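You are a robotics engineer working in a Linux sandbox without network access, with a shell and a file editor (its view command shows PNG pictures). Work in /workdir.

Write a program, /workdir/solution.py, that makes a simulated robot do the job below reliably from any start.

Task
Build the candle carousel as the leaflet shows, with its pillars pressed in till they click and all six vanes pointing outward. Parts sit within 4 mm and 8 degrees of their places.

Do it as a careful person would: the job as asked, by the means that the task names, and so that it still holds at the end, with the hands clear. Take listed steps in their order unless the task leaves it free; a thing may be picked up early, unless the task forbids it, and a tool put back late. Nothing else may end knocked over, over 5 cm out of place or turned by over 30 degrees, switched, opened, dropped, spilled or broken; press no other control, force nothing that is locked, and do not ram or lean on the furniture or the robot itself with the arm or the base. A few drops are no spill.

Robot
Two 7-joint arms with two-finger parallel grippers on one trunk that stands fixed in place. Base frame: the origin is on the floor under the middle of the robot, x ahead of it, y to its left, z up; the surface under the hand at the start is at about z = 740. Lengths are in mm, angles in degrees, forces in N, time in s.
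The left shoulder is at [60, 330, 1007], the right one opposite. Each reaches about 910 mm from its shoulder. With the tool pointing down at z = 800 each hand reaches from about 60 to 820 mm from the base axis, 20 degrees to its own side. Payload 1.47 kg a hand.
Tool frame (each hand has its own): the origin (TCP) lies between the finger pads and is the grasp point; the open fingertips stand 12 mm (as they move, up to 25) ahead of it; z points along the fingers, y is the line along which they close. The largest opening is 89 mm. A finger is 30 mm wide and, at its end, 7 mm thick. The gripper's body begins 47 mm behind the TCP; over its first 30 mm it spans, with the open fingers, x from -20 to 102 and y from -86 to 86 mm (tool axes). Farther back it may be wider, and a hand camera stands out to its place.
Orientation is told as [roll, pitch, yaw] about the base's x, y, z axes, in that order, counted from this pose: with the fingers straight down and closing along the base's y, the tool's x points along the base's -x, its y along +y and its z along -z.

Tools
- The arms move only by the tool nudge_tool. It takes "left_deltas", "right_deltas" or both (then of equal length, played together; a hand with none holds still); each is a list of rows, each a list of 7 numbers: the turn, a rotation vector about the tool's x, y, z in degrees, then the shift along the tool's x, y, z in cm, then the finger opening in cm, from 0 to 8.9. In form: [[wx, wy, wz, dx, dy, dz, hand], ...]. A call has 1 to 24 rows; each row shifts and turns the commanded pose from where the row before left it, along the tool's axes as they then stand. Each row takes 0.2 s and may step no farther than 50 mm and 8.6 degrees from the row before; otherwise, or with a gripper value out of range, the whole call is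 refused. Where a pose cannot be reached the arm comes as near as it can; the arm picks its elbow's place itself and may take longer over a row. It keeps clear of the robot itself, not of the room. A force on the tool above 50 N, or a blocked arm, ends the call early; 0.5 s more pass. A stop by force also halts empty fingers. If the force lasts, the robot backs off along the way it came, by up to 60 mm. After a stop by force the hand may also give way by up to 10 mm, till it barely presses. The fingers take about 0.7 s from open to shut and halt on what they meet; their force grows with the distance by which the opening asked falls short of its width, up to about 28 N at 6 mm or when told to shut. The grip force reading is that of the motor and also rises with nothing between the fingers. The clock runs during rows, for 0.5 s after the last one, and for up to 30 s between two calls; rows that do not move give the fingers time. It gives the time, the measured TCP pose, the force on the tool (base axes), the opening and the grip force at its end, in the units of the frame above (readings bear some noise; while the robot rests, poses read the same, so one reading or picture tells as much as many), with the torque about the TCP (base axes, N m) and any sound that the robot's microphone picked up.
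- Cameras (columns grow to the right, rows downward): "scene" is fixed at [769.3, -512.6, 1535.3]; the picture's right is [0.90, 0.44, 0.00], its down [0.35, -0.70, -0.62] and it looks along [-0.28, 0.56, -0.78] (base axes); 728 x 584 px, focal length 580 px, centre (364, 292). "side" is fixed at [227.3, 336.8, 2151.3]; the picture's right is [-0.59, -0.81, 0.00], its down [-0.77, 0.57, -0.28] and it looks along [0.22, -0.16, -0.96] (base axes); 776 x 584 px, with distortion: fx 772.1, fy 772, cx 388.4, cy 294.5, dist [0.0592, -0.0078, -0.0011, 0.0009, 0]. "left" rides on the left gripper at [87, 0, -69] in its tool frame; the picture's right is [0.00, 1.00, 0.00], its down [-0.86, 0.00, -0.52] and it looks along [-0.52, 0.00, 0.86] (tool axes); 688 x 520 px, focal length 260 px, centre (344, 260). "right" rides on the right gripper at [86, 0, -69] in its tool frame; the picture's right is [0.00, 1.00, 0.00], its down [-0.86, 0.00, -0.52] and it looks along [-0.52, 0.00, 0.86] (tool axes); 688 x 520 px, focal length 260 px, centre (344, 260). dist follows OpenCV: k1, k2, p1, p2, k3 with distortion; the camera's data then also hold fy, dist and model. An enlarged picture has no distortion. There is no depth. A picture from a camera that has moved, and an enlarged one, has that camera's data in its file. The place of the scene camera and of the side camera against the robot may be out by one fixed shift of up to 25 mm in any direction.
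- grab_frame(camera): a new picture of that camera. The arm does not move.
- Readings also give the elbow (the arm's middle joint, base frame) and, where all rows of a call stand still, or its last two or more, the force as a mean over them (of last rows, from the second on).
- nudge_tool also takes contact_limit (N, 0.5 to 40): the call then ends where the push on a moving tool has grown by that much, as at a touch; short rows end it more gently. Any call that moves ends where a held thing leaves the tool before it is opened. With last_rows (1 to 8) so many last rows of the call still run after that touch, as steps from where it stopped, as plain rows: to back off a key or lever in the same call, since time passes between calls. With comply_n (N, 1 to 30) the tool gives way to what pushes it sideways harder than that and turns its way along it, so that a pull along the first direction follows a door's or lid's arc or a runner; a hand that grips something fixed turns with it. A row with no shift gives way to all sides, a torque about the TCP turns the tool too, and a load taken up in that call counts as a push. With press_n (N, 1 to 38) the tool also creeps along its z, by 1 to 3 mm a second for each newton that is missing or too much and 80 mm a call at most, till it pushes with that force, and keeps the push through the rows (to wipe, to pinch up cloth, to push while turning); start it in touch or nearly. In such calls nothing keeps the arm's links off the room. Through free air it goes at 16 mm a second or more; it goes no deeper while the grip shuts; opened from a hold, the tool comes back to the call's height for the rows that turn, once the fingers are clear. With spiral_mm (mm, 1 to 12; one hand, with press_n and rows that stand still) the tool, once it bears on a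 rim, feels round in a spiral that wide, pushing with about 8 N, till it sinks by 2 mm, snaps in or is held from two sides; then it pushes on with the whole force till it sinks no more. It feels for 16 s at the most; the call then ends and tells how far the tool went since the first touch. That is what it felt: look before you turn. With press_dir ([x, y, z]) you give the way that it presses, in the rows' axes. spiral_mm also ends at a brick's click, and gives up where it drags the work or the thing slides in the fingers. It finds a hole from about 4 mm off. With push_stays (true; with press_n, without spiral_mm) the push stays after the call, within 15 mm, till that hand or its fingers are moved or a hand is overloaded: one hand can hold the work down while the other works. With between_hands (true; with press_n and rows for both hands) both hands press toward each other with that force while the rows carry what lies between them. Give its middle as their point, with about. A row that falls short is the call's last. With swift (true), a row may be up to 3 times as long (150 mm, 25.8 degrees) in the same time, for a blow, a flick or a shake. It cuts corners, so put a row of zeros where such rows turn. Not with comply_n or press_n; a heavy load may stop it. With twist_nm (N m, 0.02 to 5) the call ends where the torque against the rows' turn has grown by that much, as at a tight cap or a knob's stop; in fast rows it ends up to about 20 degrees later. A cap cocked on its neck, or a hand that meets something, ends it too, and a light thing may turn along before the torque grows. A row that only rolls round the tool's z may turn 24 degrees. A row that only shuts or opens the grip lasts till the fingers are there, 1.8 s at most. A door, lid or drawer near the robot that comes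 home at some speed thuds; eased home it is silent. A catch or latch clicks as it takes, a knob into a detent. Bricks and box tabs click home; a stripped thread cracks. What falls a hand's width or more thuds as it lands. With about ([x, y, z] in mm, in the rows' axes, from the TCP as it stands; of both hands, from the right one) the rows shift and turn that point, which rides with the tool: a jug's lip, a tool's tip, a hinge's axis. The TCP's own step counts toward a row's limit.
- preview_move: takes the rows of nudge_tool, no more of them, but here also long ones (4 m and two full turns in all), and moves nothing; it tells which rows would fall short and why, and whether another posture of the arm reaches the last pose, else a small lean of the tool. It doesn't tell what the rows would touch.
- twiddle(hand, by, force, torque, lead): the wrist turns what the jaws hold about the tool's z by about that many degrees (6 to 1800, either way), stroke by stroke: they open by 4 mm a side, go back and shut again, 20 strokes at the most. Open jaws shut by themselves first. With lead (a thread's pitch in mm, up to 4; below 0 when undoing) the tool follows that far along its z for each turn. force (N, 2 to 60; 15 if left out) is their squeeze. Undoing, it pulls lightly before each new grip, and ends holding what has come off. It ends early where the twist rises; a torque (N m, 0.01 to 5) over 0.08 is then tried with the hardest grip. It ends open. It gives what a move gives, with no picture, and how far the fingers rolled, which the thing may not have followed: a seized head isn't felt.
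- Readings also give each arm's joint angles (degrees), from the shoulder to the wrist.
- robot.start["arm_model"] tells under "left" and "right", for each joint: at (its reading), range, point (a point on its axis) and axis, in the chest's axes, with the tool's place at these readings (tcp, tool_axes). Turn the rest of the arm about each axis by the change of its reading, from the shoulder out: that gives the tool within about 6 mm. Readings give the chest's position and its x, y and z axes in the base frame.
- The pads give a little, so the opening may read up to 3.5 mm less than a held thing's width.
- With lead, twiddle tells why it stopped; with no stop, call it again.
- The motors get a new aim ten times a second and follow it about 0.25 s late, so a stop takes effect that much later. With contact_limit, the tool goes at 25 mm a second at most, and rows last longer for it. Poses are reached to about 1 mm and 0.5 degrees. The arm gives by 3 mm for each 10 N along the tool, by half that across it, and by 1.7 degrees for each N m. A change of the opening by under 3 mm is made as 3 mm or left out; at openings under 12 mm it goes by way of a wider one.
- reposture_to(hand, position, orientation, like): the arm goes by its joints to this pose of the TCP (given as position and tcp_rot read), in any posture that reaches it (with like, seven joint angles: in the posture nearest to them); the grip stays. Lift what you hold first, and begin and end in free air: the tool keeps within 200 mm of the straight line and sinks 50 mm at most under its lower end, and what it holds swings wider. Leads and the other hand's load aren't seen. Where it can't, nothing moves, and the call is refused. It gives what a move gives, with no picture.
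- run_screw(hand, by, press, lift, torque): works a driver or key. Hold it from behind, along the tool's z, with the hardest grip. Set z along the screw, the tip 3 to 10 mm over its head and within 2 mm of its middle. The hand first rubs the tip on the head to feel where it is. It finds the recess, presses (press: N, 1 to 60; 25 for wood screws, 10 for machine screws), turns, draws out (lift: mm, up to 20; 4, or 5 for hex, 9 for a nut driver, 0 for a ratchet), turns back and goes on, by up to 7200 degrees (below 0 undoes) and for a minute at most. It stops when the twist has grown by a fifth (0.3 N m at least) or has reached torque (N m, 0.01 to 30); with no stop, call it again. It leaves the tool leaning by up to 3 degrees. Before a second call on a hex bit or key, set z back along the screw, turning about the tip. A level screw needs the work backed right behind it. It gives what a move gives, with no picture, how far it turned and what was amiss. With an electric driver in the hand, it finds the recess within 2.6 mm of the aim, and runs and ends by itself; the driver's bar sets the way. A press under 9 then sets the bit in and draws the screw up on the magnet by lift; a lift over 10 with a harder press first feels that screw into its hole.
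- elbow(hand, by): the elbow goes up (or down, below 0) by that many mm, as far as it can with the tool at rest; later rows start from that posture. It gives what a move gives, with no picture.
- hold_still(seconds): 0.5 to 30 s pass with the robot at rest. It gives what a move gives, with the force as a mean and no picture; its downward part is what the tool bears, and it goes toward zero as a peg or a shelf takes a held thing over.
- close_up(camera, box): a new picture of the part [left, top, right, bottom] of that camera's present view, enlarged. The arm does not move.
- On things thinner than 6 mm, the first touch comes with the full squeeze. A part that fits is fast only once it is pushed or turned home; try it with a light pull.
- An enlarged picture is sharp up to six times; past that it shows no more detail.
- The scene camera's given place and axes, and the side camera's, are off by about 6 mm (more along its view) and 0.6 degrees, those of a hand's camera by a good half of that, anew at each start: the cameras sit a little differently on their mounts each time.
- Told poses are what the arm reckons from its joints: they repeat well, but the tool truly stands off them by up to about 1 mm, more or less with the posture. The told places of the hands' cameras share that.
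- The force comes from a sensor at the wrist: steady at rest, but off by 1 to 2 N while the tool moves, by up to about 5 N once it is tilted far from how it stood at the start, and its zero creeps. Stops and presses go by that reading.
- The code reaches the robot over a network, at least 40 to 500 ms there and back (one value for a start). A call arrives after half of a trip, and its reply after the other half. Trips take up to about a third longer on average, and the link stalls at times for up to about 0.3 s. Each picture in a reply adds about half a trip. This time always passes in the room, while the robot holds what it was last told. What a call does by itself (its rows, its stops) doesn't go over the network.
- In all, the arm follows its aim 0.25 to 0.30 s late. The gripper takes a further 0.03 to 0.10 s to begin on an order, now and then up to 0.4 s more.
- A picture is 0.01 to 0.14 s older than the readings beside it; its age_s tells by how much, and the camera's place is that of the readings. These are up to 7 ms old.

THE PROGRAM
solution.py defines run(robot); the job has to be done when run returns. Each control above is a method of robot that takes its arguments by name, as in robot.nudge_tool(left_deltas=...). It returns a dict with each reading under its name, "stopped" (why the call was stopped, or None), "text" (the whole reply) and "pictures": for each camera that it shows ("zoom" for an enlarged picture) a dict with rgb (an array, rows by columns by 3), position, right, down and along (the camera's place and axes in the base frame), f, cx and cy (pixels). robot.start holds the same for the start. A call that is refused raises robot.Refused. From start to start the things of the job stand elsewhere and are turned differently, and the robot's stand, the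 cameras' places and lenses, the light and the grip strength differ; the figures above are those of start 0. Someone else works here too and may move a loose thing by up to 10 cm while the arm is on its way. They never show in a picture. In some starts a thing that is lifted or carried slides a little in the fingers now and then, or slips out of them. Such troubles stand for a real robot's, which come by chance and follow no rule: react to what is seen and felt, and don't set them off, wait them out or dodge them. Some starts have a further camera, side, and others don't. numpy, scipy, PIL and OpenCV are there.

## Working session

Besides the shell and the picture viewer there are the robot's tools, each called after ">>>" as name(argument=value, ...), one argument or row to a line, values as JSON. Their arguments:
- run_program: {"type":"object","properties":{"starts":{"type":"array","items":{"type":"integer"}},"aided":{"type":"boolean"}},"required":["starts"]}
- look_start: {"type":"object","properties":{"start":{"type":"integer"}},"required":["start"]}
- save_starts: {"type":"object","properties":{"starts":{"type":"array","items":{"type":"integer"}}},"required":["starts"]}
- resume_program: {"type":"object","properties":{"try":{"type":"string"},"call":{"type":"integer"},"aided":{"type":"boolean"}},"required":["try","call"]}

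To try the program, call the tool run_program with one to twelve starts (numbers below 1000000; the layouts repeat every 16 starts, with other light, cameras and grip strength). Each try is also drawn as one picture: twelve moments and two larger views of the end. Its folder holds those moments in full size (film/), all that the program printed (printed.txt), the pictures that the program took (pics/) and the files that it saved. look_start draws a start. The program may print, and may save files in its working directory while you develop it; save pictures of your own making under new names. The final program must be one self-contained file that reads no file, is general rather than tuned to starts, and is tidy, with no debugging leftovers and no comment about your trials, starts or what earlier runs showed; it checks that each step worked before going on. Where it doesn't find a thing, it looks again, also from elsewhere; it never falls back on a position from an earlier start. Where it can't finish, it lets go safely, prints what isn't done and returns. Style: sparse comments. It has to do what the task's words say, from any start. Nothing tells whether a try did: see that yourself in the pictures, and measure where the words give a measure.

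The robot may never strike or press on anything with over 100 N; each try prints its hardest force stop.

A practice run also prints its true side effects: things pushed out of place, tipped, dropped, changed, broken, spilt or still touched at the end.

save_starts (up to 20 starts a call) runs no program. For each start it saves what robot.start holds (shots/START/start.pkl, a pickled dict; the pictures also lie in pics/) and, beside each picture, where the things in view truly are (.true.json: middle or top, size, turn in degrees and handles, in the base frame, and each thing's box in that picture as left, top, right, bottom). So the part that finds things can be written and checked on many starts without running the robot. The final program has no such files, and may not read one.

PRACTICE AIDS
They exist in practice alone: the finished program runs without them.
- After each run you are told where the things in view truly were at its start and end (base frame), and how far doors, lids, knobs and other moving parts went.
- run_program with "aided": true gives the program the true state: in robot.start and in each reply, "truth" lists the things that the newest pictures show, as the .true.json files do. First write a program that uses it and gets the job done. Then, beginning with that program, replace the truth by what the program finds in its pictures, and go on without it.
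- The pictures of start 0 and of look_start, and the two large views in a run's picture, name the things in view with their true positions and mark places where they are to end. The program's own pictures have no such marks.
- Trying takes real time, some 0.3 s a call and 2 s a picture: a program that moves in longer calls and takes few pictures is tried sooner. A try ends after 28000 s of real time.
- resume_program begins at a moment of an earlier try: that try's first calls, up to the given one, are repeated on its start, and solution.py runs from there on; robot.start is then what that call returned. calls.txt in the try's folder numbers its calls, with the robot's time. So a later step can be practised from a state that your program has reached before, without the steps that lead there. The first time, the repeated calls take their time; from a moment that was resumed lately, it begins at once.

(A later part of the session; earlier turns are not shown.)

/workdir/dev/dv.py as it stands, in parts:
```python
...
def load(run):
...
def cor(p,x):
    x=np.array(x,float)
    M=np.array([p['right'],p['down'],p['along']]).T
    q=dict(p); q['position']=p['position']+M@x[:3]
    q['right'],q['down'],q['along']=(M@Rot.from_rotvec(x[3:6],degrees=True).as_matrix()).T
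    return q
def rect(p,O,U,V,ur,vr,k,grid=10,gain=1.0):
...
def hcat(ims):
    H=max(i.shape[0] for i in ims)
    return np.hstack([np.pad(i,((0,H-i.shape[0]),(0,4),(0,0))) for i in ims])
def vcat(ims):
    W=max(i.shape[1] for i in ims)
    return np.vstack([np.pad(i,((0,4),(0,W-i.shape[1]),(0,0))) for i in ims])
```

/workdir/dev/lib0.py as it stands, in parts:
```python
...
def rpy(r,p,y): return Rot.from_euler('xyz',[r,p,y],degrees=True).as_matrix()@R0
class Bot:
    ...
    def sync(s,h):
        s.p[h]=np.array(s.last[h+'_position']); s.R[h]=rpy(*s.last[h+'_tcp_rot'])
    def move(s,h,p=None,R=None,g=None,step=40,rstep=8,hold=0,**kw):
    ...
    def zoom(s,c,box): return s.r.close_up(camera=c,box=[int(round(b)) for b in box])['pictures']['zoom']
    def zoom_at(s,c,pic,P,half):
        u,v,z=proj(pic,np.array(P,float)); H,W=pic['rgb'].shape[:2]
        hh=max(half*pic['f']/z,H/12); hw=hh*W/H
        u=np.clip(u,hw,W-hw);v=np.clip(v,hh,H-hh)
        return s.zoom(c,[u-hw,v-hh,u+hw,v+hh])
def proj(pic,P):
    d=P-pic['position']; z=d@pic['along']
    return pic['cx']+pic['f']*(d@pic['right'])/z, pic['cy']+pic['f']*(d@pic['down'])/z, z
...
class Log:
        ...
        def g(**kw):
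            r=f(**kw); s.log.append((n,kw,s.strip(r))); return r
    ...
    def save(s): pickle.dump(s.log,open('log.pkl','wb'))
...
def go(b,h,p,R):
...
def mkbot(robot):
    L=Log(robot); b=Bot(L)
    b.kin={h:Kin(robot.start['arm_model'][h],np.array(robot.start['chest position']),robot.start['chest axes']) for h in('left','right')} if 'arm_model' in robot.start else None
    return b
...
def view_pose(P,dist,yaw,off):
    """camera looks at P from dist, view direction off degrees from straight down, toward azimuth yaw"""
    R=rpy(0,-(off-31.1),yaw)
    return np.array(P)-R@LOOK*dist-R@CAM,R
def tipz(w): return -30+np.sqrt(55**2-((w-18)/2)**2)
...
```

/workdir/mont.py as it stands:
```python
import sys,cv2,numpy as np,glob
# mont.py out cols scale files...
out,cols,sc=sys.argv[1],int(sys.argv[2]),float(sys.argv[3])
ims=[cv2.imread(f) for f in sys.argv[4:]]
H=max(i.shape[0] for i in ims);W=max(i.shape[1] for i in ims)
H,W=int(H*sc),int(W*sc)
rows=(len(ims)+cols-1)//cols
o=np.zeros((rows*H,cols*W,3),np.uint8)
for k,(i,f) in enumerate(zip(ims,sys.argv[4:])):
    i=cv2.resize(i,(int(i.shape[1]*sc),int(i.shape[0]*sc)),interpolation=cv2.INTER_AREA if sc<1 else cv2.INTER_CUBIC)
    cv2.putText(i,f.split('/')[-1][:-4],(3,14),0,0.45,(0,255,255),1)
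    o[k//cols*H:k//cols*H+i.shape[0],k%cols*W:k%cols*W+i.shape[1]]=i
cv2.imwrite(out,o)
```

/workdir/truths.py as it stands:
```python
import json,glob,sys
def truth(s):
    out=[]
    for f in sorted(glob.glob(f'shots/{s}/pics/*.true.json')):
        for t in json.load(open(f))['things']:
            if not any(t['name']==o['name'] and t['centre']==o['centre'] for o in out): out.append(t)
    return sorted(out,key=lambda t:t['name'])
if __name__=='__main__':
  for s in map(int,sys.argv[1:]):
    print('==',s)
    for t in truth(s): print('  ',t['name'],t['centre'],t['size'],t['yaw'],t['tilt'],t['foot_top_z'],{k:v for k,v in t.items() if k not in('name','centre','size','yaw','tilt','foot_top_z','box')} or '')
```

View /workdir/v/a.png

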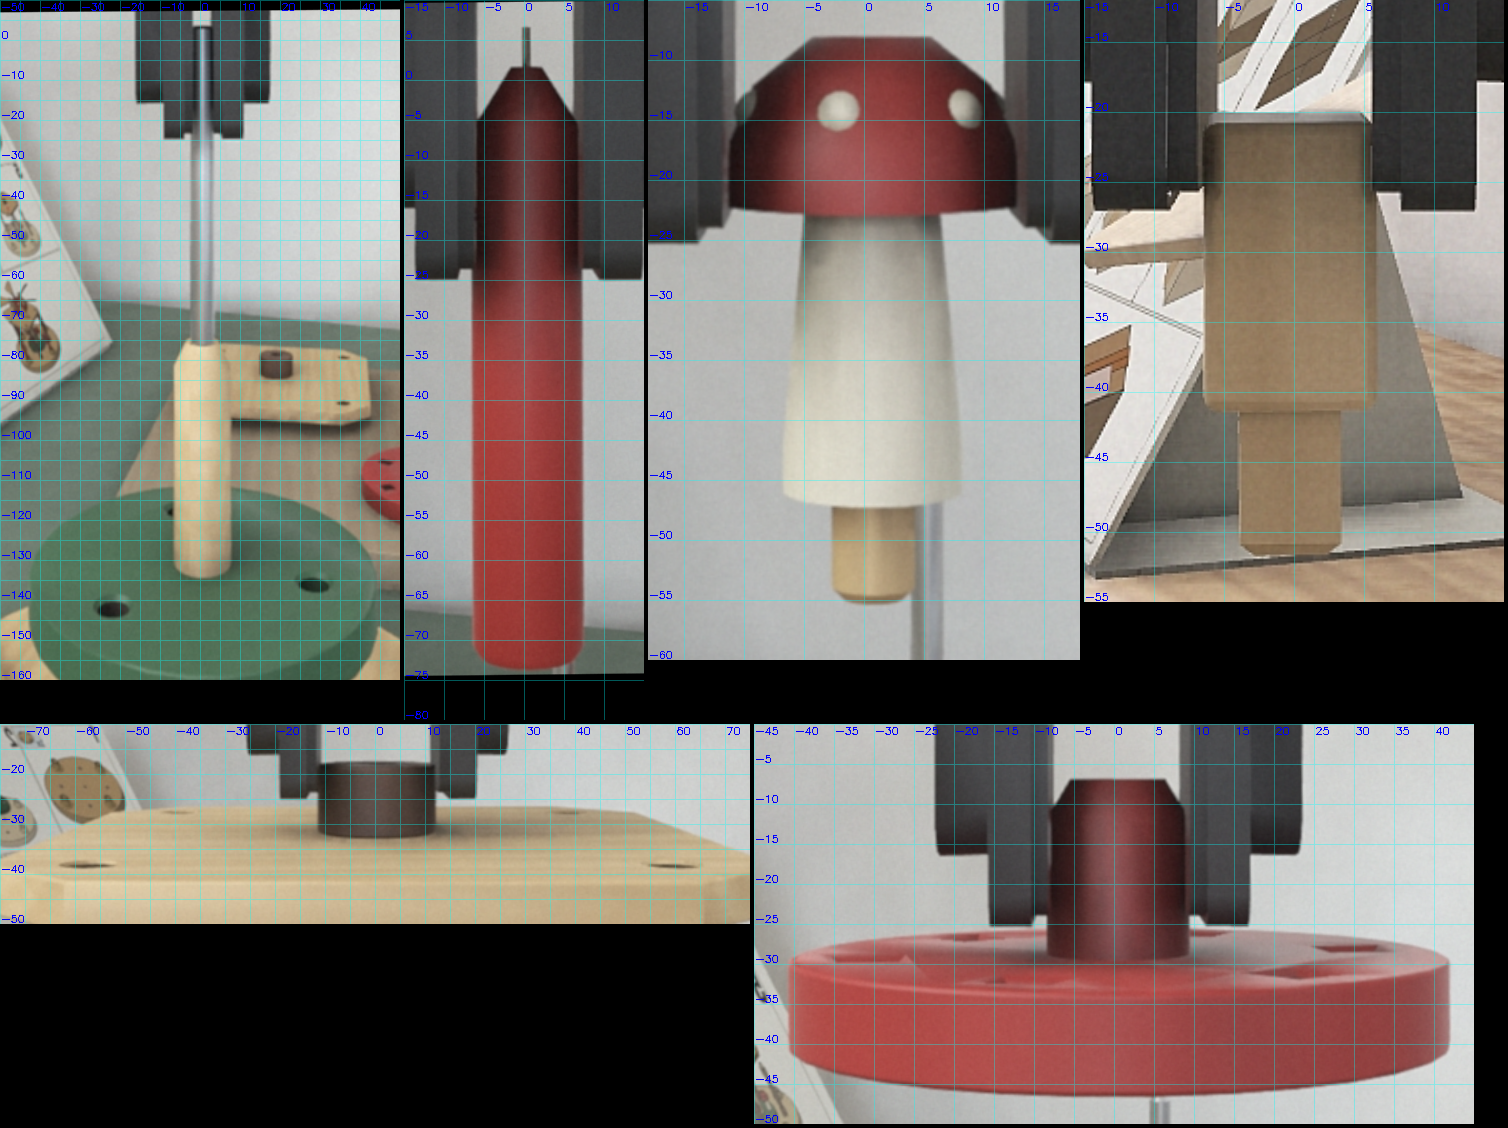

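View /workdir/v/b.png

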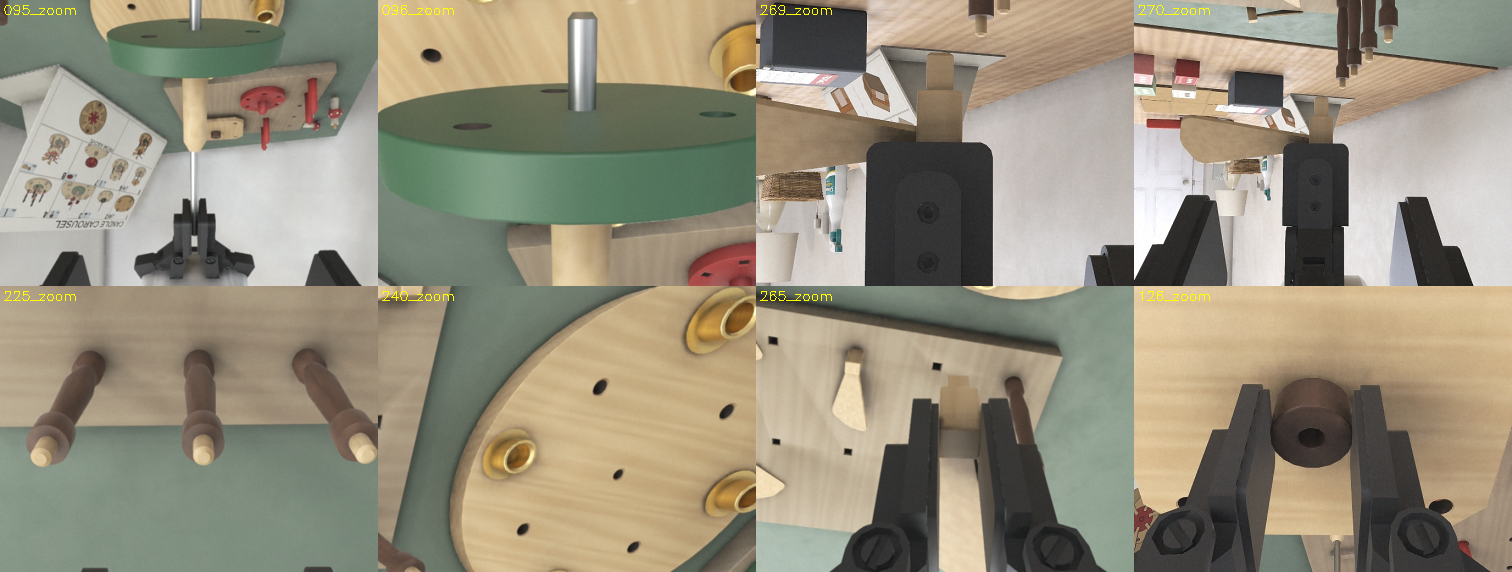

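```bash
cd /workdir
cat > dev/e4.py <<'E'
def run(robot):
    b=mkbot(robot)
    try: main(b)
    finally: b.r.save()
def sh(b,h,s):
    r=b.last; ex={k:v for k,v in r.items() if k not in b.r.start and k not in('pictures','truth') and 'allow' not in k and 'mean force' not in k}
    print(s,r[h+'_position'],'F',r[h+'_force'],r[h+'_grip_width'],(r['stopped'] or '')[:30],ex or '')
def fine(b,h,p):
    b.move(h,p,hold=1)
def pick(b,h,T,w,yaw,gap=16):
    T=np.array(T,float)+[0,0,tipz(w)]; R=rpy(0,0,yaw)
    b.move(h,[*b.p[h][:2],1040])
    if go(b,h,[*T[:2],1040],R) is None: b.move(h,[*T[:2],1040],R)
    b.move(h,T+[0,0,30],g=w+gap); b.move(h,T,step=10); b.move(h,g=0,hold=4)
    b.move(h,T+[0,0,20],step=5); b.move(h,[*T[:2],1040]); return T
def put(b,h,P,depth,yaw,w,name,push=8,top=1040):
    P=np.array(P,float); R=rpy(0,0,yaw)
    if go(b,h,[*P[:2],top],R) is None: b.move(h,[*P[:2],top],R)
    b.move(h,P+[0,0,depth+3],hold=2)
    pic=b.pic(h); b.zoom(h,[264,140,424,320])
    b.move(h,P-[0,0,4],step=3,contact_limit=4); sh(b,h,name+' want %.1f'%P[2])
    b.last=b.r.nudge_tool(**{h+'_deltas':[[0,0,0,0,0,0,0]]*(12 if push<20 else 24)},press_n=push,**({'spiral_mm':4} if b.last[h+'_position'][2]>P[2]+depth-3 else {})); b.sync(h); sh(b,h,'   pressed')
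    b.last=b.r.hold_still(seconds=0.5); b.sync(h); sh(b,h,'   after')
    b.move(h,g=w+8,hold=4); b.move(h,b.p[h]+[0,0,30],step=10);b.move(h,[*P[:2],top])
def truth(b,name):
    t=b.r.grab_frame(camera='scene')['truth']; return [x for x in t if name in x['name']]
def pol(r,a): return np.array([r*np.cos(np.radians(a)),r*np.sin(np.radians(a)),0])
def main(b):
    C=np.array([511.9,113.2,760.])
    park={'left':([330,430,1050],rpy(0,0,50)),'right':([330,-400,1050],rpy(0,0,-50))}
    go(b,'right',*park['right'])
    T=pick(b,'left',[561,307,875],6,0); put(b,'left',[C[0],C[1],T[2]+2],16,0,6,'turntable')
    t=truth(b,'turntable')[0]; print(t)
    a=t['yaw']+90+120
    T=pick(b,'left',[316,420,773],25,0); put(b,'left',C+pol(29,a)+[0,0,11-9+T[2]-740],8,a+180,25,'toad'); print(truth(b,'toad'),truth(b,'turntable'))
    go(b,'left',*park['left'])
    U=pol(1,9);V=pol(1,99);O=np.array([443,-116,0.])
    for k,a in enumerate((45,135,-45,-135)):
        T=pick(b,'right',O+142*U+(29-58*k)*V+[0,0,845],16,9)
        put(b,'right',C+pol(66,a+0.22)+[0,0,T[2]-758],12,{45:45,135:-45,-45:-45,-135:-135}[a],16,'pillar',(10,20,30,36)[k])
    go(b,'right',*park['right'])
    go(b,'left',*view_pose(C+[0,0,70],260,-40,75)); pic=b.pic('left'); b.zoom_at('left',pic,C+[0,0,70],100)
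E
cat dev/kin.py dev/lib0.py dev/e4.py > solution.py
```

```text
(no output)
```

>>> run_program(
  starts=[1],
  aided=true,
)

```text
start 1: the program ran to its end; ended at 245 s after 111 calls; force stops 0; side effects: none; picture: runs/007_start1/film.png
truly, at the start (base frame, mm): carousel base middle [512.0, 113.0, 758.0], turned -90.0 degrees; green turntable middle [561.0, 307.0, 823.0], turned -100.0 degrees; red toadstool middle [352.0, 555.0, 750.0], turned 78.0 degrees; red toadstool middle [307.0, 487.0, 763.0], turned -14.0 degrees; red toadstool middle [316.0, 420.0, 763.0], turned 135.0 degrees; carousel top plate middle [566.0, 452.0, 777.0], turned -100.0 degrees; red fan hub middle [447.0, 337.0, 774.0], turned -100.0 degrees; fan vane middle [330.0, -90.0, 755.0], turned -68.0 degrees; fan vane middle [366.0, -257.0, 755.0], turned -45.0 degrees; fan vane middle [443.0, -116.0, 763.0], turned -81.0 degrees; fan vane middle [461.0, -229.0, 763.0], turned -81.0 degrees; fan vane middle [540.0, -326.0, 751.0], turned 12.0 degrees; fan vane middle [531.0, -218.0, 763.0], turned -81.0 degrees; thin red candle middle [460.0, 510.0, 779.0], turned -100.0 degrees; thin red candle middle [449.0, 452.0, 779.0], turned -100.0 degrees; thin red candle middle [367.0, 355.0, 779.0], turned -100.0 degrees
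truly, at the end (base frame, mm): carousel base middle [512.0, 113.0, 758.0], turned -90.0 degrees; green turntable middle [512.0, 113.0, 827.0], turned -101.0 degrees; red toadstool middle [352.0, 555.0, 750.0], turned 78.0 degrees; red toadstool middle [307.0, 487.0, 763.0], turned -14.0 degrees; red toadstool middle [490.0, 187.0, 770.0], turned 78.0 degrees; carousel top plate middle [566.0, 452.0, 777.0], turned -100.0 degrees; red fan hub middle [447.0, 337.0, 774.0], turned -100.0 degrees; fan vane middle [330.0, -90.0, 755.0], turned -68.0 degrees; fan vane middle [366.0, -257.0, 755.0], turned -45.0 degrees; fan vane middle [443.0, -116.0, 763.0], turned -81.0 degrees; fan vane middle [462.0, -229.0, 763.0], turned -81.0 degrees; fan vane middle [540.0, -326.0, 751.0], turned 12.0 degrees; fan vane middle [531.0, -218.0, 763.0], turned -81.0 degrees; thin red candle middle [460.0, 510.0, 779.0], turned -100.0 degrees; thin red candle middle [449.0, 452.0, 779.0], turned -100.0 degrees; thin red candle middle [367.0, 355.0, 779.0], turned -100.0 degrees
] err [-1.7 -0.1 -6.8] None
  ! right [ 558.4  160.  1040. ] err [ -1.  -19.7 -50.7] None
  ! right [ 558.4  160.  1040. ] err [ -1.3 -19.7 -51.2] None
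  ! right [465.1 159.7 868. ] err [0.5 0.  5.1] stopped in row 7 (right hand): the force on the tool changed by as much as was asked; the commanded pose now lies on the row's line, as far along as the tool got
pillar want 872.0 [465.6, 159.7, 873.1] F [0.4, 0.2, -0.1] 15.9 stopped in row 7 (right hand): {'stopped in row 7 (right hand)': "the force on the tool changed by as much as was asked; the commanded pose now lies on the row's line, as far along as the tool got"}
   pressed [466.4, 161.2, 865.9] F [-4.1, -6.2, 19.8] 15.7  {'heard': 'snap'}
   after [466.4, 161.2, 865.9] F [-4.1, -6.1, 19.7] 15.7  
  ! right [466.4 161.2 895.9] err [ -1.4  -1.6 -13.9] None
  ! right [ 465.1  159.7 1040. ] err [ -0.7  -1.3 -14.2] None
  ! right [ 465.1  159.7 1040. ] err [ -0.8  -1.2 -14.2] None
  ! right [558.7  66.7 868. ] err [ 0.2  0.5 13.6] stopped in row 5 (right hand): the force on the tool changed by as much as was asked; the commanded pose now lies on the row's line, as far along as the tool got
pillar want 872.0 [558.9, 67.2, 881.6] F [-0.1, 0.3, -0.8] 15.9 stopped in row 5 (right hand): {'stopped in row 5 (right hand)': "the force on the tool changed by as much as was asked; the commanded pose now lies on the row's line, as far along as the tool got"}
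   pressed [559.3, 67.4, 870.2] F [0.2, -0.4, 8.6] 15.7  {'the right tool went since the first touch': [-0.1, 0.4, -2.8]}
   after [559.3, 67.5, 870.2] F [0.2, -0.3, 8.8] 15.7  
  ! right [559.3  67.5 900.2] err [-1.5 -0.5 -7.2] None
  ! right [ 558.7   66.7 1040. ] err [-0.8 -0.7 -6.9] None
  ! right [ 558.7   66.7 1040. ] err [-0.7 -0.5 -7. ] None
  ! right [465.4  66.4 868. ] err [0.1 0.4 5.1] stopped in row 7 (right hand): the force on the tool changed by as much as was asked; the commanded pose now lies on the row's line, as far along as the tool got
pillar want 872.0 [465.5, 66.8, 873.1] F [0.0, 0.3, 0.1] 15.7 stopped in row 7 (right hand): {'stopped in row 7 (right hand)': "the force on the tool changed by as much as was asked; the commanded pose now lies on the row's line, as far along as the tool got"}
   pressed [468.8, 70.9, 830.8] F [-5.7, -7.7, 37.0] 13.9  {'heard': 'snap'}
   after [468.9, 70.9, 830.8] F [-5.6, -7.8, 37.0] 13.9  
  ! right [468.9  70.9 860.8] err [ -3.5  -4.2 -22.2] None
  ! right [ 465.4   66.4 1040. ] err [ -1.5  -4.4 -23. ] None
```

```bash
cd /workdir; head -24 runs/007_start1/printed.txt | sed "s/: the force on the tool changed.*got//; s/{'stopped in.*//" | cut -c1-330; python3 - <<'E'
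import pickle
log=pickle.load(open('runs/007_start1/log.pkl','rb'))
for n,k,r in log:
    if 'press_n' in k:
        print(k['press_n'],k.get('spiral_mm'),'%.1f'%r['clock'],[l for l in r['text'].split('\n') if not any(s in l for s in('left_','right_','chest','clock','allow'))])
E
P=runs/007_start1/pics; python3 mont.py v/a.png 4 0.55 $P/*zoom.png
```

```text
  ! left [511.9 113.2 897.7] err [0.4 0.  5.5] stopped in row 8 (left hand)
turntable want 901.7 [512.3, 113.2, 903.2] F [0.1, -0.1, 0.5] 6.1 stopped in row 8 (left hand):  
   pressed [513.0, 112.2, 903.2] F [-0.1, 0.7, 7.5] 6.1  
   after [513.0, 112.2, 903.2] F [-0.1, 0.7, 7.5] 6.1  
  ! left [513.  112.2 933.2] err [-0.9  0.6 -3.7] None
  ! left [ 511.9  113.2 1040. ] err [-0.6  2.3 -3.7] None
{'name': 'green turntable', 'centre': [512.0, 113.0, 827.0], 'size': [86.0, 86.0, 161.0], 'yaw': -101.0, 'tilt': 0, 'foot_top_z': [746.0, 907.0]}
  ! left [ 511.9  113.2 1040. ] err [-0.3  1.4 -4.1] None
  ! left [502.5 140.6 830.9] err [-7.4 36.6  0.3] None
  ! left [502.5 140.6 815.9] err [-6.7 36.  15.6] stopped in row 3 (left hand)
toad want 819.9 [495.8, 176.6, 831.5] F [-0.4, -0.2, 2.5] 0.0 stopped in row 3 (left hand):  
   pressed [500.7, 176.7, 830.9] F [0.7, -0.7, 9.0] 0.0  {'the left tool went since the first touch': [4.3, -0.4, -0.4]}
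   after [500.8, 176.7, 830.9] F [0.8, -0.5, 9.0] 0.0  
  ! left [500.8 176.7 860.9] err [-1.6  1.5 -3.1] None
  ! left [ 502.5  140.6 1040. ] err [-0.5  1.2 -2.7] None
[{'name': 'red toadstool', 'centre': [352.0, 555.0, 750.0], 'size': [25.0, 25.0, 47.0], 'yaw': 78.0, 'tilt': 78, 'foot_top_z': [728.0, 772.0]}, {'name': 'red toadstool', 'centre': [307.0, 487.0, 763.0], 'size': [25.0, 25.0, 47.0], 'yaw': -14.0, 'tilt': 180, 'foot_top_z': [740.0, 787.0]}, {'name': 'red toadstool', 'centre': [487.
unreachable right [np.float64(558.389507688401), np.float64(160.04789936475393), 1040]
  ! right [ 558.4  160.  1040. ] err [  3.9 -57.9  -0.8] None
  ! right [558.4 160.  887. ] err [  4.5 -57.4  -1.4] None
  ! right [558.4 160.  868. ] err [  5.1 -57.   15.7] stopped in row 4 (right hand)
pillar want 872.0 [563.5, 103.0, 883.7] F [0.0, -0.1, -0.2] 15.7 stopped in row 4 (right hand): 
   pressed [563.7, 104.2, 880.9] F [0.0, -1.0, 7.6] 15.7  {'the right tool went since the first touch': [-0.2, 0.4, -2.6]}
   after [563.7, 104.2, 880.9] F [0.1, -1.1, 7.6] 15.7  
  ! right [563.7 104.2 910.9] err [-1.7 -0.1 -6.8] None
8 None 24.6 []
8 4 72.0 ['the left tool went since the first touch: [4.3, -0.4, -0.4]']
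10 4 121.5 ['the right tool went since the first touch: [-0.2, 0.4, -2.6]']
20 None 152.6 ['heard: snap']
30 4 196.5 ['the right tool went since the first touch: [-0.1, 0.4, -2.8]']
36 None 230.0 ['heard: snap']
```

View /workdir/v/a.png

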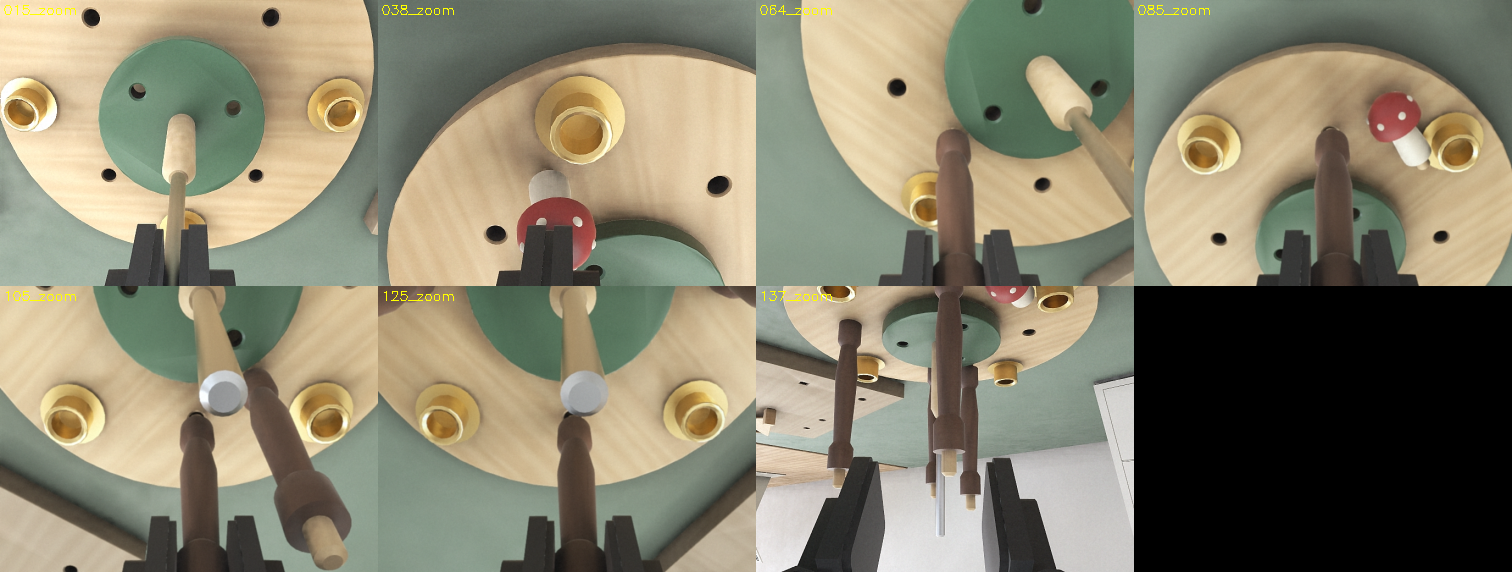

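```bash
cd /workdir/dev && python3 - <<'E'
from dv import *
pics,log=load(7)
for n,k,r in log:
    if 40<r.get('clock',0)<66 or (n=='reposture_to' and r['stopped']): print(n,r['clock'],r['left_position'],r['left_tcp_rot'],r['left_grip_width'],r['stopped'],r.get('heard'))
p=cor(pics[-1],[3.803,6.497,3.862,.206,-.243,-.425]); C=np.array([511.9,113.2,760.]); ims=[]
for a in (135,-135,-45):
    O=C+66*np.array([np.cos(np.radians(a+.22)),np.sin(np.radians(a+.22)),0]); d=O-p['position']; U=np.array([d[1],-d[0],0]);U/=np.linalg.norm(U)
    ims.append(rect(p,O,U,[0,0,1],(-20,20),(-8,135),6,5,1.3))
cv2.imwrite('../v/a.png',hcat(ims))
E
```

```text
nudge_tool 40.8 [316.0, 420.0, 797.0] [-0.1, 0.0, -0.1] 24.9 None None
nudge_tool 42.4 [316.4, 419.9, 817.3] [-0.1, -0.1, -0.1] 24.9 None None
nudge_tool 44.4 [315.9, 419.8, 1039.5] [-0.1, 0.0, -0.1] 24.9 None None
reposture_to 50.3 [492.8, 181.9, 1030.5] [0.0, 0.0, -104.1] 0.0 stopped (left hand): the held thing left the tool; the commanded pose is now the measured one thud
nudge_tool 52.7 [495.1, 177.2, 831.2] [0.8, 0.1, -104.6] 0.0 None None
nudge_tool 54.6 [495.8, 176.6, 831.5] [1.0, 0.1, -104.6] 0.0 stopped in row 3 (left hand): the force on the tool changed by as much as was asked; the commanded pose now lies on the row's line, as far along as the tool got None
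```

View /workdir/v/a.png

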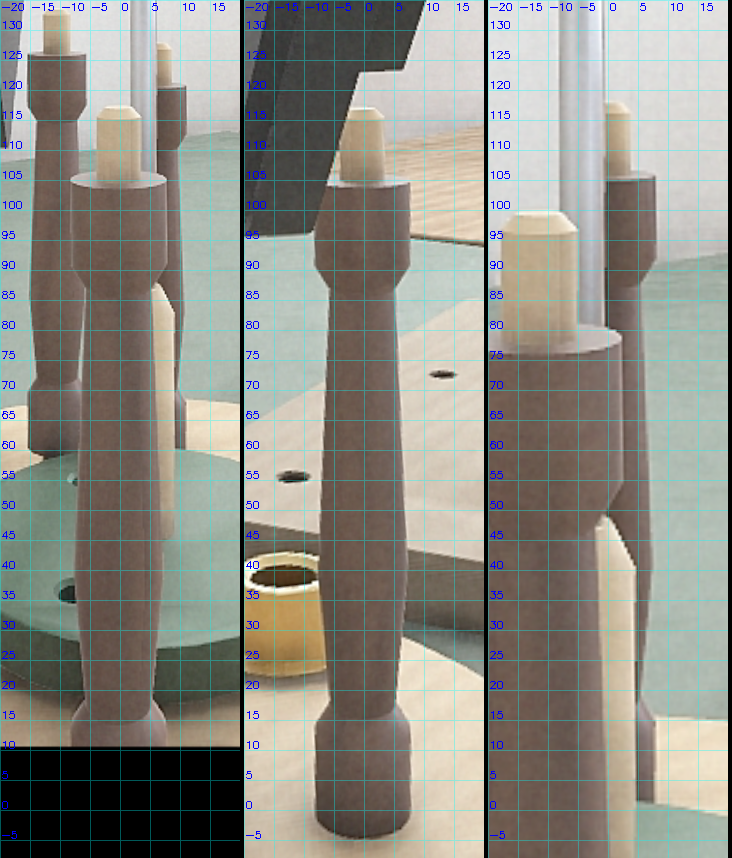

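```bash
cd /workdir
cat > dev/e5.py <<'E'
def run(robot):
    b=mkbot(robot)
    try: main(b)
    finally: b.r.save()
def sh(b,h,s):
    r=b.last; ex={k:v for k,v in r.items() if k not in b.r.start and k not in('pictures','truth') and 'allow' not in k and 'mean force' not in k and 'stopped' not in k}
    print(s,r[h+'_position'],'F',r[h+'_force'],r[h+'_grip_width'],(r['stopped'] or '')[:130],ex or '')
def main(b):
    P=np.array([430,0,980.])
    for Rl,Rr,gap in ((rpy(0,-45,-90),rpy(0,-45,90),28),(rpy(0,0,0),rpy(0,-70,90),26),(rpy(0,-80,-70),rpy(0,-80,70)@Rot.from_euler('z',90,degrees=True).as_matrix(),8)):
        go(b,'left',P-Rl[:,2]*130,Rl); go(b,'right',P-Rr[:,2]*130,Rr)
        b.move('left',P-Rl[:,2]*(25+gap/2),g=12); b.move('right',P-Rr[:,2]*80,g=30)
        for d in (40,25,gap/2):
            b.move('right',P-Rr[:,2]*(25+d),step=10,contact_limit=5); sh(b,'right','d=%d'%d)
        b.zoom_at('scene',b.pic('scene'),P,100)
        b.move('right',P-Rr[:,2]*130); b.move('left',P-Rl[:,2]*130)
    go(b,'right',[330,-400,1050],rpy(0,0,-50))
    T=np.array([498,431,776+25.])
    go(b,'left',T+[0,0,150],rpy(0,0,0)); b.move('left',T+[0,0,20],g=40); b.move('left',T,step=10); b.move('left',g=0,hold=4)
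    b.move('left',T+[0,0,60],step=10); b.zoom('left',[284,260,404,350])
    b.r.hold_still(seconds=20); b.zoom('left',[284,260,404,350])
    b.zoom_at('scene',b.pic('scene'),T,90)
    b.move('left',T+[0,0,60]+[0,-100,100]);b.move('left',T+[0,0,60]); b.zoom('left',[284,260,404,350])
    b.move('left',T-[0,0,3],step=5,contact_limit=5); sh(b,'left','plate back'); b.move('left',g=40,hold=4); b.move('left',T+[0,0,200])
    T=np.array([465,62,764+25.])+[-88*np.sin(np.radians(92.6))*-1*-1,88*np.cos(np.radians(92.6))*-1,0]
    go(b,'left',T+[0,0,200],rpy(0,0,0)); b.move('left',T+[0,0,30],g=40); b.move('left',T,step=10,contact_limit=8); b.move('left',g=0,hold=4); sh(b,'left','cup')
    b.move('left',T+[20,0,0],step=5,contact_limit=15); sh(b,'left','drag')
    b.move('left',T+[70,0,0],step=5,contact_limit=15); sh(b,'left','drag')
    b.move('left',g=40,hold=4); b.move('left',b.p['left']+[0,0,100])
E
cat dev/kin.py dev/lib0.py dev/e5.py > solution.py
```

```text
(no output)
```

>>> run_program(
  starts=[2],
)

```text
start 2: the program ran to its end; ended at 119 s after 58 calls; force stops 0; side effects: none; picture: runs/008_start2/film.png
truly, at the start (base frame, mm): carousel base middle [465.0, 62.0, 758.0], turned -93.0 degrees; green turntable middle [512.0, 287.0, 823.0], turned -92.0 degrees; red toadstool middle [390.0, 520.0, 763.0], turned 79.0 degrees; red toadstool middle [322.0, 418.0, 772.0], turned -92.0 degrees; red toadstool middle [274.0, 272.0, 763.0], turned 6.0 degrees; carousel top plate middle [498.0, 431.0, 777.0], turned -92.0 degrees; red fan hub middle [404.0, 239.0, 774.0], turned 179.0 degrees; fan vane middle [314.0, -178.0, 755.0], turned -23.0 degrees; fan vane middle [328.0, -302.0, 755.0], turned -15.0 degrees; fan vane middle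 [398.0, -156.0, 763.0], turned -84.0 degrees; fan vane middle [409.0, -270.0, 763.0], turned -84.0 degrees; fan vane middle [468.0, -149.0, 763.0], turned -84.0 degrees; fan vane middle [436.0, -378.0, 752.0], turned 160.0 degrees; thin red candle middle [384.0, 474.0, 779.0], turned -92.0 degrees; thin red candle middle [382.0, 416.0, 779.0], turned -92.0 degrees; thin red candle middle [314.0, 309.0, 779.0], turned -92.0 degrees
truly, at the end (base frame, mm): carousel base middle [531.0, 65.0, 758.0], turned -91.0 degrees; green turntable middle [512.0, 287.0, 823.0], turned -92.0 degrees; red toadstool middle [390.0, 520.0, 763.0], turned 79.0 degrees; red toadstool middle [322.0, 418.0, 772.0], turned -92.0 degrees; red toadstool middle [274.0, 272.0, 763.0], turned 6.0 degrees; carousel top plate middle [497.0, 431.0, 777.0], turned -92.0 degrees; red fan hub middle [404.0, 239.0, 774.0], turned 179.0 degrees; fan vane middle [314.0, -178.0, 755.0], turned -23.0 degrees; fan vane middle [328.0, -302.0, 755.0], turned -15.0 degrees; fan vane middle [398.0, -156.0, 763.0], turned -84.0 degrees; fan vane middle [409.0, -270.0, 763.0], turned -84.0 degrees; fan vane middle [468.0, -149.0, 763.0], turned -84.0 degrees; fan vane middle [436.0, -378.0, 752.0], turned 160.0 degrees; thin red candle middle [384.0, 474.0, 779.0], turned -92.0 degrees; thin red candle middle [382.0, 416.0, 779.0], turned -92.0 degrees; thin red candle middle [314.0, 309.0, 779.0], turned -92.0 degrees
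d=40 [430.2, -46.0, 1025.9] F [0.2, -0.2, -0.1] 30.0  
d=25 [430.5, -35.5, 1014.9] F [0.1, 0.1, 0.2] 30.0  
d=14 [429.9, -27.7, 1007.7] F [0.1, 0.5, 0.0] 30.0  
d=40 [430.6, -61.2, 1002.7] F [0.3, 0.0, 0.3] 30.0  
d=25 [430.4, -47.4, 996.9] F [0.2, 0.0, 0.4] 30.0  
d=13 [429.9, -35.8, 992.7] F [-0.3, -0.5, 0.7] 30.0  
d=40 [407.7, -59.7, 991.0] F [-0.1, -0.5, 0.5] 30.0  
d=25 [412.9, -45.7, 988.7] F [0.3, -0.3, 0.5] 30.0  
d=4 [419.8, -26.3, 985.3] F [0.1, -0.4, 0.6] 30.0  
  ! left [498. 431. 798.] err [0.3 0.2 3.3] stopped in row 13 (left hand): the force on the tool changed by as much as was asked; the commanded pose now lies on the row's line, as far along as the tool got
plate back [498.3, 431.2, 801.3] F [0.2, -0.2, -0.1] 23.7 stopped in row 13 (left hand): the force on the tool changed by as much as was asked; the commanded pose now lies on the row's lin 
cup [376.9, 66.0, 788.7] F [0.4, -0.6, -0.1] 20.7  
drag [397.6, 66.1, 788.7] F [-0.9, -0.5, -0.6] 20.7  
drag [447.1, 66.4, 788.7] F [-1.1, -0.8, -0.4] 20.7
```

```bash
cd /workdir && P=runs/008_start2/pics; python3 mont.py v/a.png 4 0.5 $P/*zoom.png
```

```text
(no output)
```

View /workdir/v/a.png

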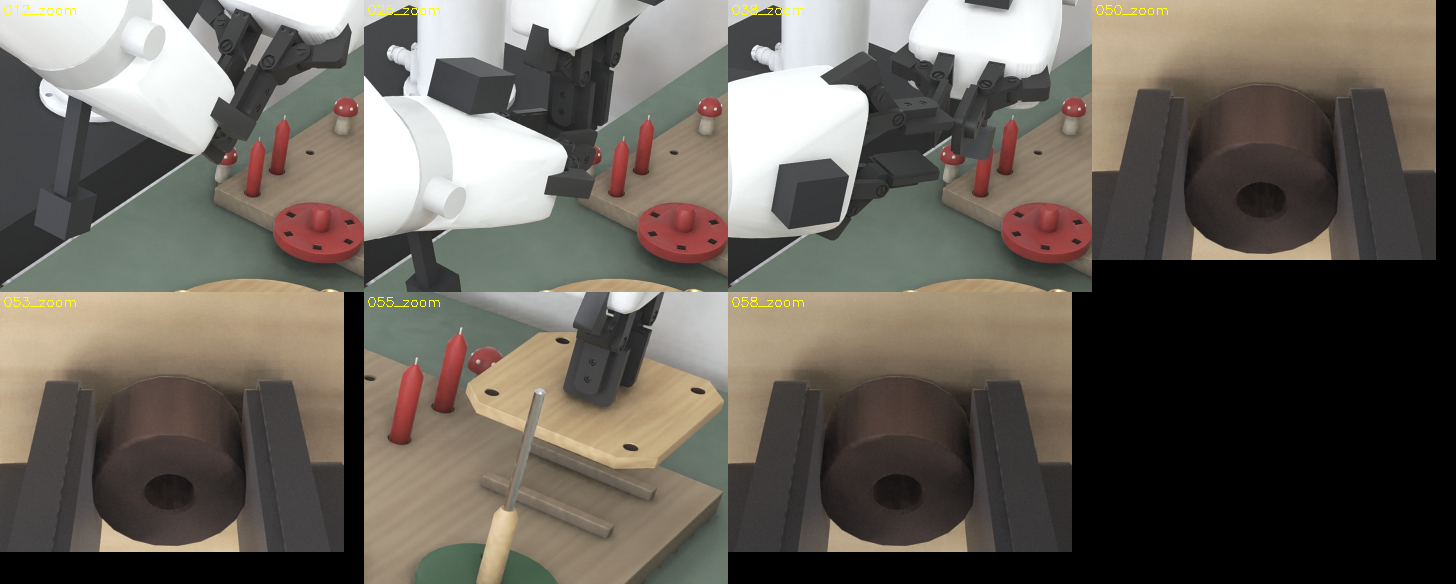

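```bash
cd /workdir
cd dev && cat > col.py <<'E'
from dv import *
sys.path.insert(0,'..')
import os; os.chdir('..')
from truths import truth
def pol(r,a): return np.array([r*np.cos(np.radians(a)),r*np.sin(np.radians(a)),0])
for s in range(16):
    S=pickle.load(open(f'shots/{s}/start.pkl','rb')); T=truth(s); g=lambda n:[t for t in T if n in t['name']]
    for c in('left','right'):
        p=S['pictures'][c]; im=p['rgb'].astype(float)
        def col(Ps):
            u,v,z=proj(p,np.array(Ps,float).reshape(-1,3)); ok=(u>2)&(u<686)&(v>2)&(v<295)
            return np.median(im[v[ok].astype(int),u[ok].astype(int)],0) if ok.any() else np.full(3,np.nan)
        B=np.array(g('base')[0]['centre']); V=[t for t in g('vane') if t['tilt']==3]
        top=im[:300].reshape(-1,3); m=(top[:,1]>top[:,0]*1.0)&(top[:,1]>top[:,2]*1.03); tab=np.median(top[m],0)
        base=col([B+pol(35,a) for a in range(0,360,30)])
        vane=col([np.array(t['centre'])+pol(d,t['yaw'])+[0,0,5] for t in V for d in(10,20,25)])
        board=col([np.array(t['centre'])+pol(38,t['yaw']-90)+pol(d,t['yaw'])-[0,0,5] for t in V for d in(-25,-15)])
        hub=col([np.array(g('hub')[0]['centre'])+pol(20,a)-[0,0,4] for a in range(0,360,30)])
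        f=lambda x:'%5.2f %5.2f %5.2f'%(np.log(x[0]/x[1])-np.log(tab[0]/tab[1]),np.log(x[2]/x[1])-np.log(tab[2]/tab[1]),np.log(x[1]/tab[1]))
        if c=='right' or s<6: print('%2d %s'%(s,c[0]),tab.astype(int),'| base',f(base),'| vane',f(vane),'| board',f(board),'| hub',f(hub),vane.round())
E
python3 col.py
```

```text
 0 l [126 140 125] | base  0.21 -0.11  0.36 | vane  0.19 -0.05  0.44 | board  0.19 -0.04  0.22 | hub  0.91  0.06 -0.65 [236. 217. 185.]
 0 r [177 191 166] | base  0.17 -0.13  0.19 | vane  0.09 -0.08  0.28 | board  0.20 -0.05  0.07 | hub   nan   nan   nan [255. 252. 202.]
 1 l [133 148 134] | base  0.20 -0.08  0.41 | vane   nan   nan   nan | board   nan   nan   nan | hub  0.90  0.08 -0.62 [nan nan nan]
 1 r [147 165 148] | base  0.23 -0.14  0.21 | vane  0.20 -0.09  0.29 | board  0.20 -0.05  0.10 | hub   nan   nan   nan [240. 221. 182.]
 2 l [123 139 130] | base  0.22 -0.11  0.34 | vane  0.20 -0.06  0.45 | board  0.20 -0.03  0.26 | hub  0.90  0.07 -0.60 [236. 219. 192.]
 2 r [119 132 116] | base  0.25 -0.15  0.23 | vane  0.23 -0.10  0.33 | board  0.20 -0.07  0.12 | hub   nan   nan   nan [208. 184. 147.]
 3 l [157 170 152] | base  0.18 -0.08  0.30 | vane  0.10 -0.02  0.38 | board  0.18 -0.03  0.19 | hub  0.93  0.06 -0.73 [255. 249. 219.]
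 3 r [175 185 163] | base  0.13 -0.10  0.24 | vane  0.07 -0.06  0.31 | board  0.18 -0.03  0.14 | hub   nan   nan   nan [255. 251. 208.]
 4 l [152 159 139] | base  0.17 -0.09  0.35 | vane  0.14 -0.07  0.37 | board  0.19 -0.02  0.21 | hub  0.91  0.06 -0.66 [254. 230. 188.]
 4 r [164 178 160] | base   nan   nan   nan | vane   nan   nan   nan | board  0.18 -0.04  0.12 | hub   nan   nan   nan [nan nan nan]
 5 l [122 134 123] | base  0.21 -0.10  0.33 | vane  0.18 -0.07  0.41 | board  0.18 -0.02  0.23 | hub  0.93  0.07 -0.69 [218. 201. 172.]
 5 r [135 146 132] | base  0.22 -0.15  0.22 | vane  0.19 -0.09  0.32 | board  0.20 -0.04  0.12 | hub   nan   nan   nan [224. 201. 166.]
 6 r [141 156 137] | base  0.23 -0.12  0.23 | vane  0.20 -0.09  0.32 | board  0.20 -0.05  0.09 | hub  0.91  0.07 -0.76 [236. 214. 172.]
 7 r [150 167 153] | base  0.23 -0.13  0.25 | vane  0.21 -0.09  0.27 | board  0.21 -0.06  0.07 | hub   nan   nan   nan [242. 218. 183.]
 8 r [152 163 142] | base  0.22 -0.14  0.23 | vane  0.21 -0.10  0.30 | board  0.20 -0.06  0.10 | hub   nan   nan   nan [253. 221. 175.]
 9 r [129 141 126] | base   nan   nan   nan | vane  0.21 -0.11  0.29 | board  0.20 -0.07  0.08 | hub   nan   nan   nan [212. 188. 150.]
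10 r [147 149 125] | base  0.23 -0.13  0.23 | vane  0.20 -0.09  0.32 | board  0.20 -0.04  0.15 | hub   nan   nan   nan [248. 205. 157.]
11 r [170 180 155] | base  0.18 -0.12  0.23 | vane  0.12 -0.09  0.28 | board  0.20 -0.04  0.13 | hub   nan   nan   nan [255. 238. 188.]
12 r [156 164 141] | base  0.21 -0.13  0.20 | vane  0.16 -0.07  0.33 | board  0.13 -0.03 -0.17 | hub   nan   nan   nan [254. 227. 182.]
13 r [144 163 153] | base   nan   nan   nan | vane   nan   nan   nan | board  0.19 -0.04  0.07 | hub  0.76  0.07 -0.62 [nan nan nan]
14 r [156 169 148] | base  0.22 -0.12  0.21 | vane  0.20 -0.09  0.27 | board  0.20 -0.04  0.12 | hub   nan   nan   nan [250. 221. 176.]
15 r [160 171 153] | base   nan   nan   nan | vane  0.19 -0.10  0.26 | board  0.19 -0.03  0.07 | hub   nan   nan   nan [252. 222. 180.]
```

```bash
cd /workdir/dev && cat > tab.py <<'E'
from dv import *
import os; os.chdir('..'); sys.path.insert(0,'.')
from truths import truth
ims=[]
for s in (0,4,14,15,7,13):
    S=pickle.load(open(f'shots/{s}/start.pkl','rb')); p=S['pictures']['side']
    ims.append(rect(p,[0,0,740],[0,-1,0],[1,0,0],(-950,650),(150,1250),0.31,100))
cv2.imwrite('v/a.png',vcat([hcat(ims[:3]),hcat(ims[3:])]))
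def L(f):
    p={k:np.array(v) if isinstance(v,list) else v for k,v in json.load(open(f+'.json')).items()}; return p
def ray(p,u,v):
    d=p['along']+(u-p['cx'])/p['f']*p['right']+(v-p['cy'])/p['f']*p['down']; return p['position'],d/np.linalg.norm(d)
def tri(*rs):
    A=sum(np.eye(3)-np.outer(d,d) for o,d in rs); b=sum((np.eye(3)-np.outer(d,d))@o for o,d in rs); return np.linalg.solve(A,b)
a=L('runs/002_start5/pics/003_left'); b=L('runs/002_start5/pics/001_zoom'); c=L('runs/003_start5/pics/004_left')
print(tri(ray(a,322,227),ray(b,431,568),ray(c,143,110)),tri(ray(a,499,234),ray(b,88,339),ray(c,541,136)),tri(ray(a,319,358),ray(b,627,187),ray(c,153,392)))
E
python3 tab.py
```

```text
[757.97  36.87 739.67] [795.24 467.5  731.69] [ 907.02   26.98 1003.11]
```

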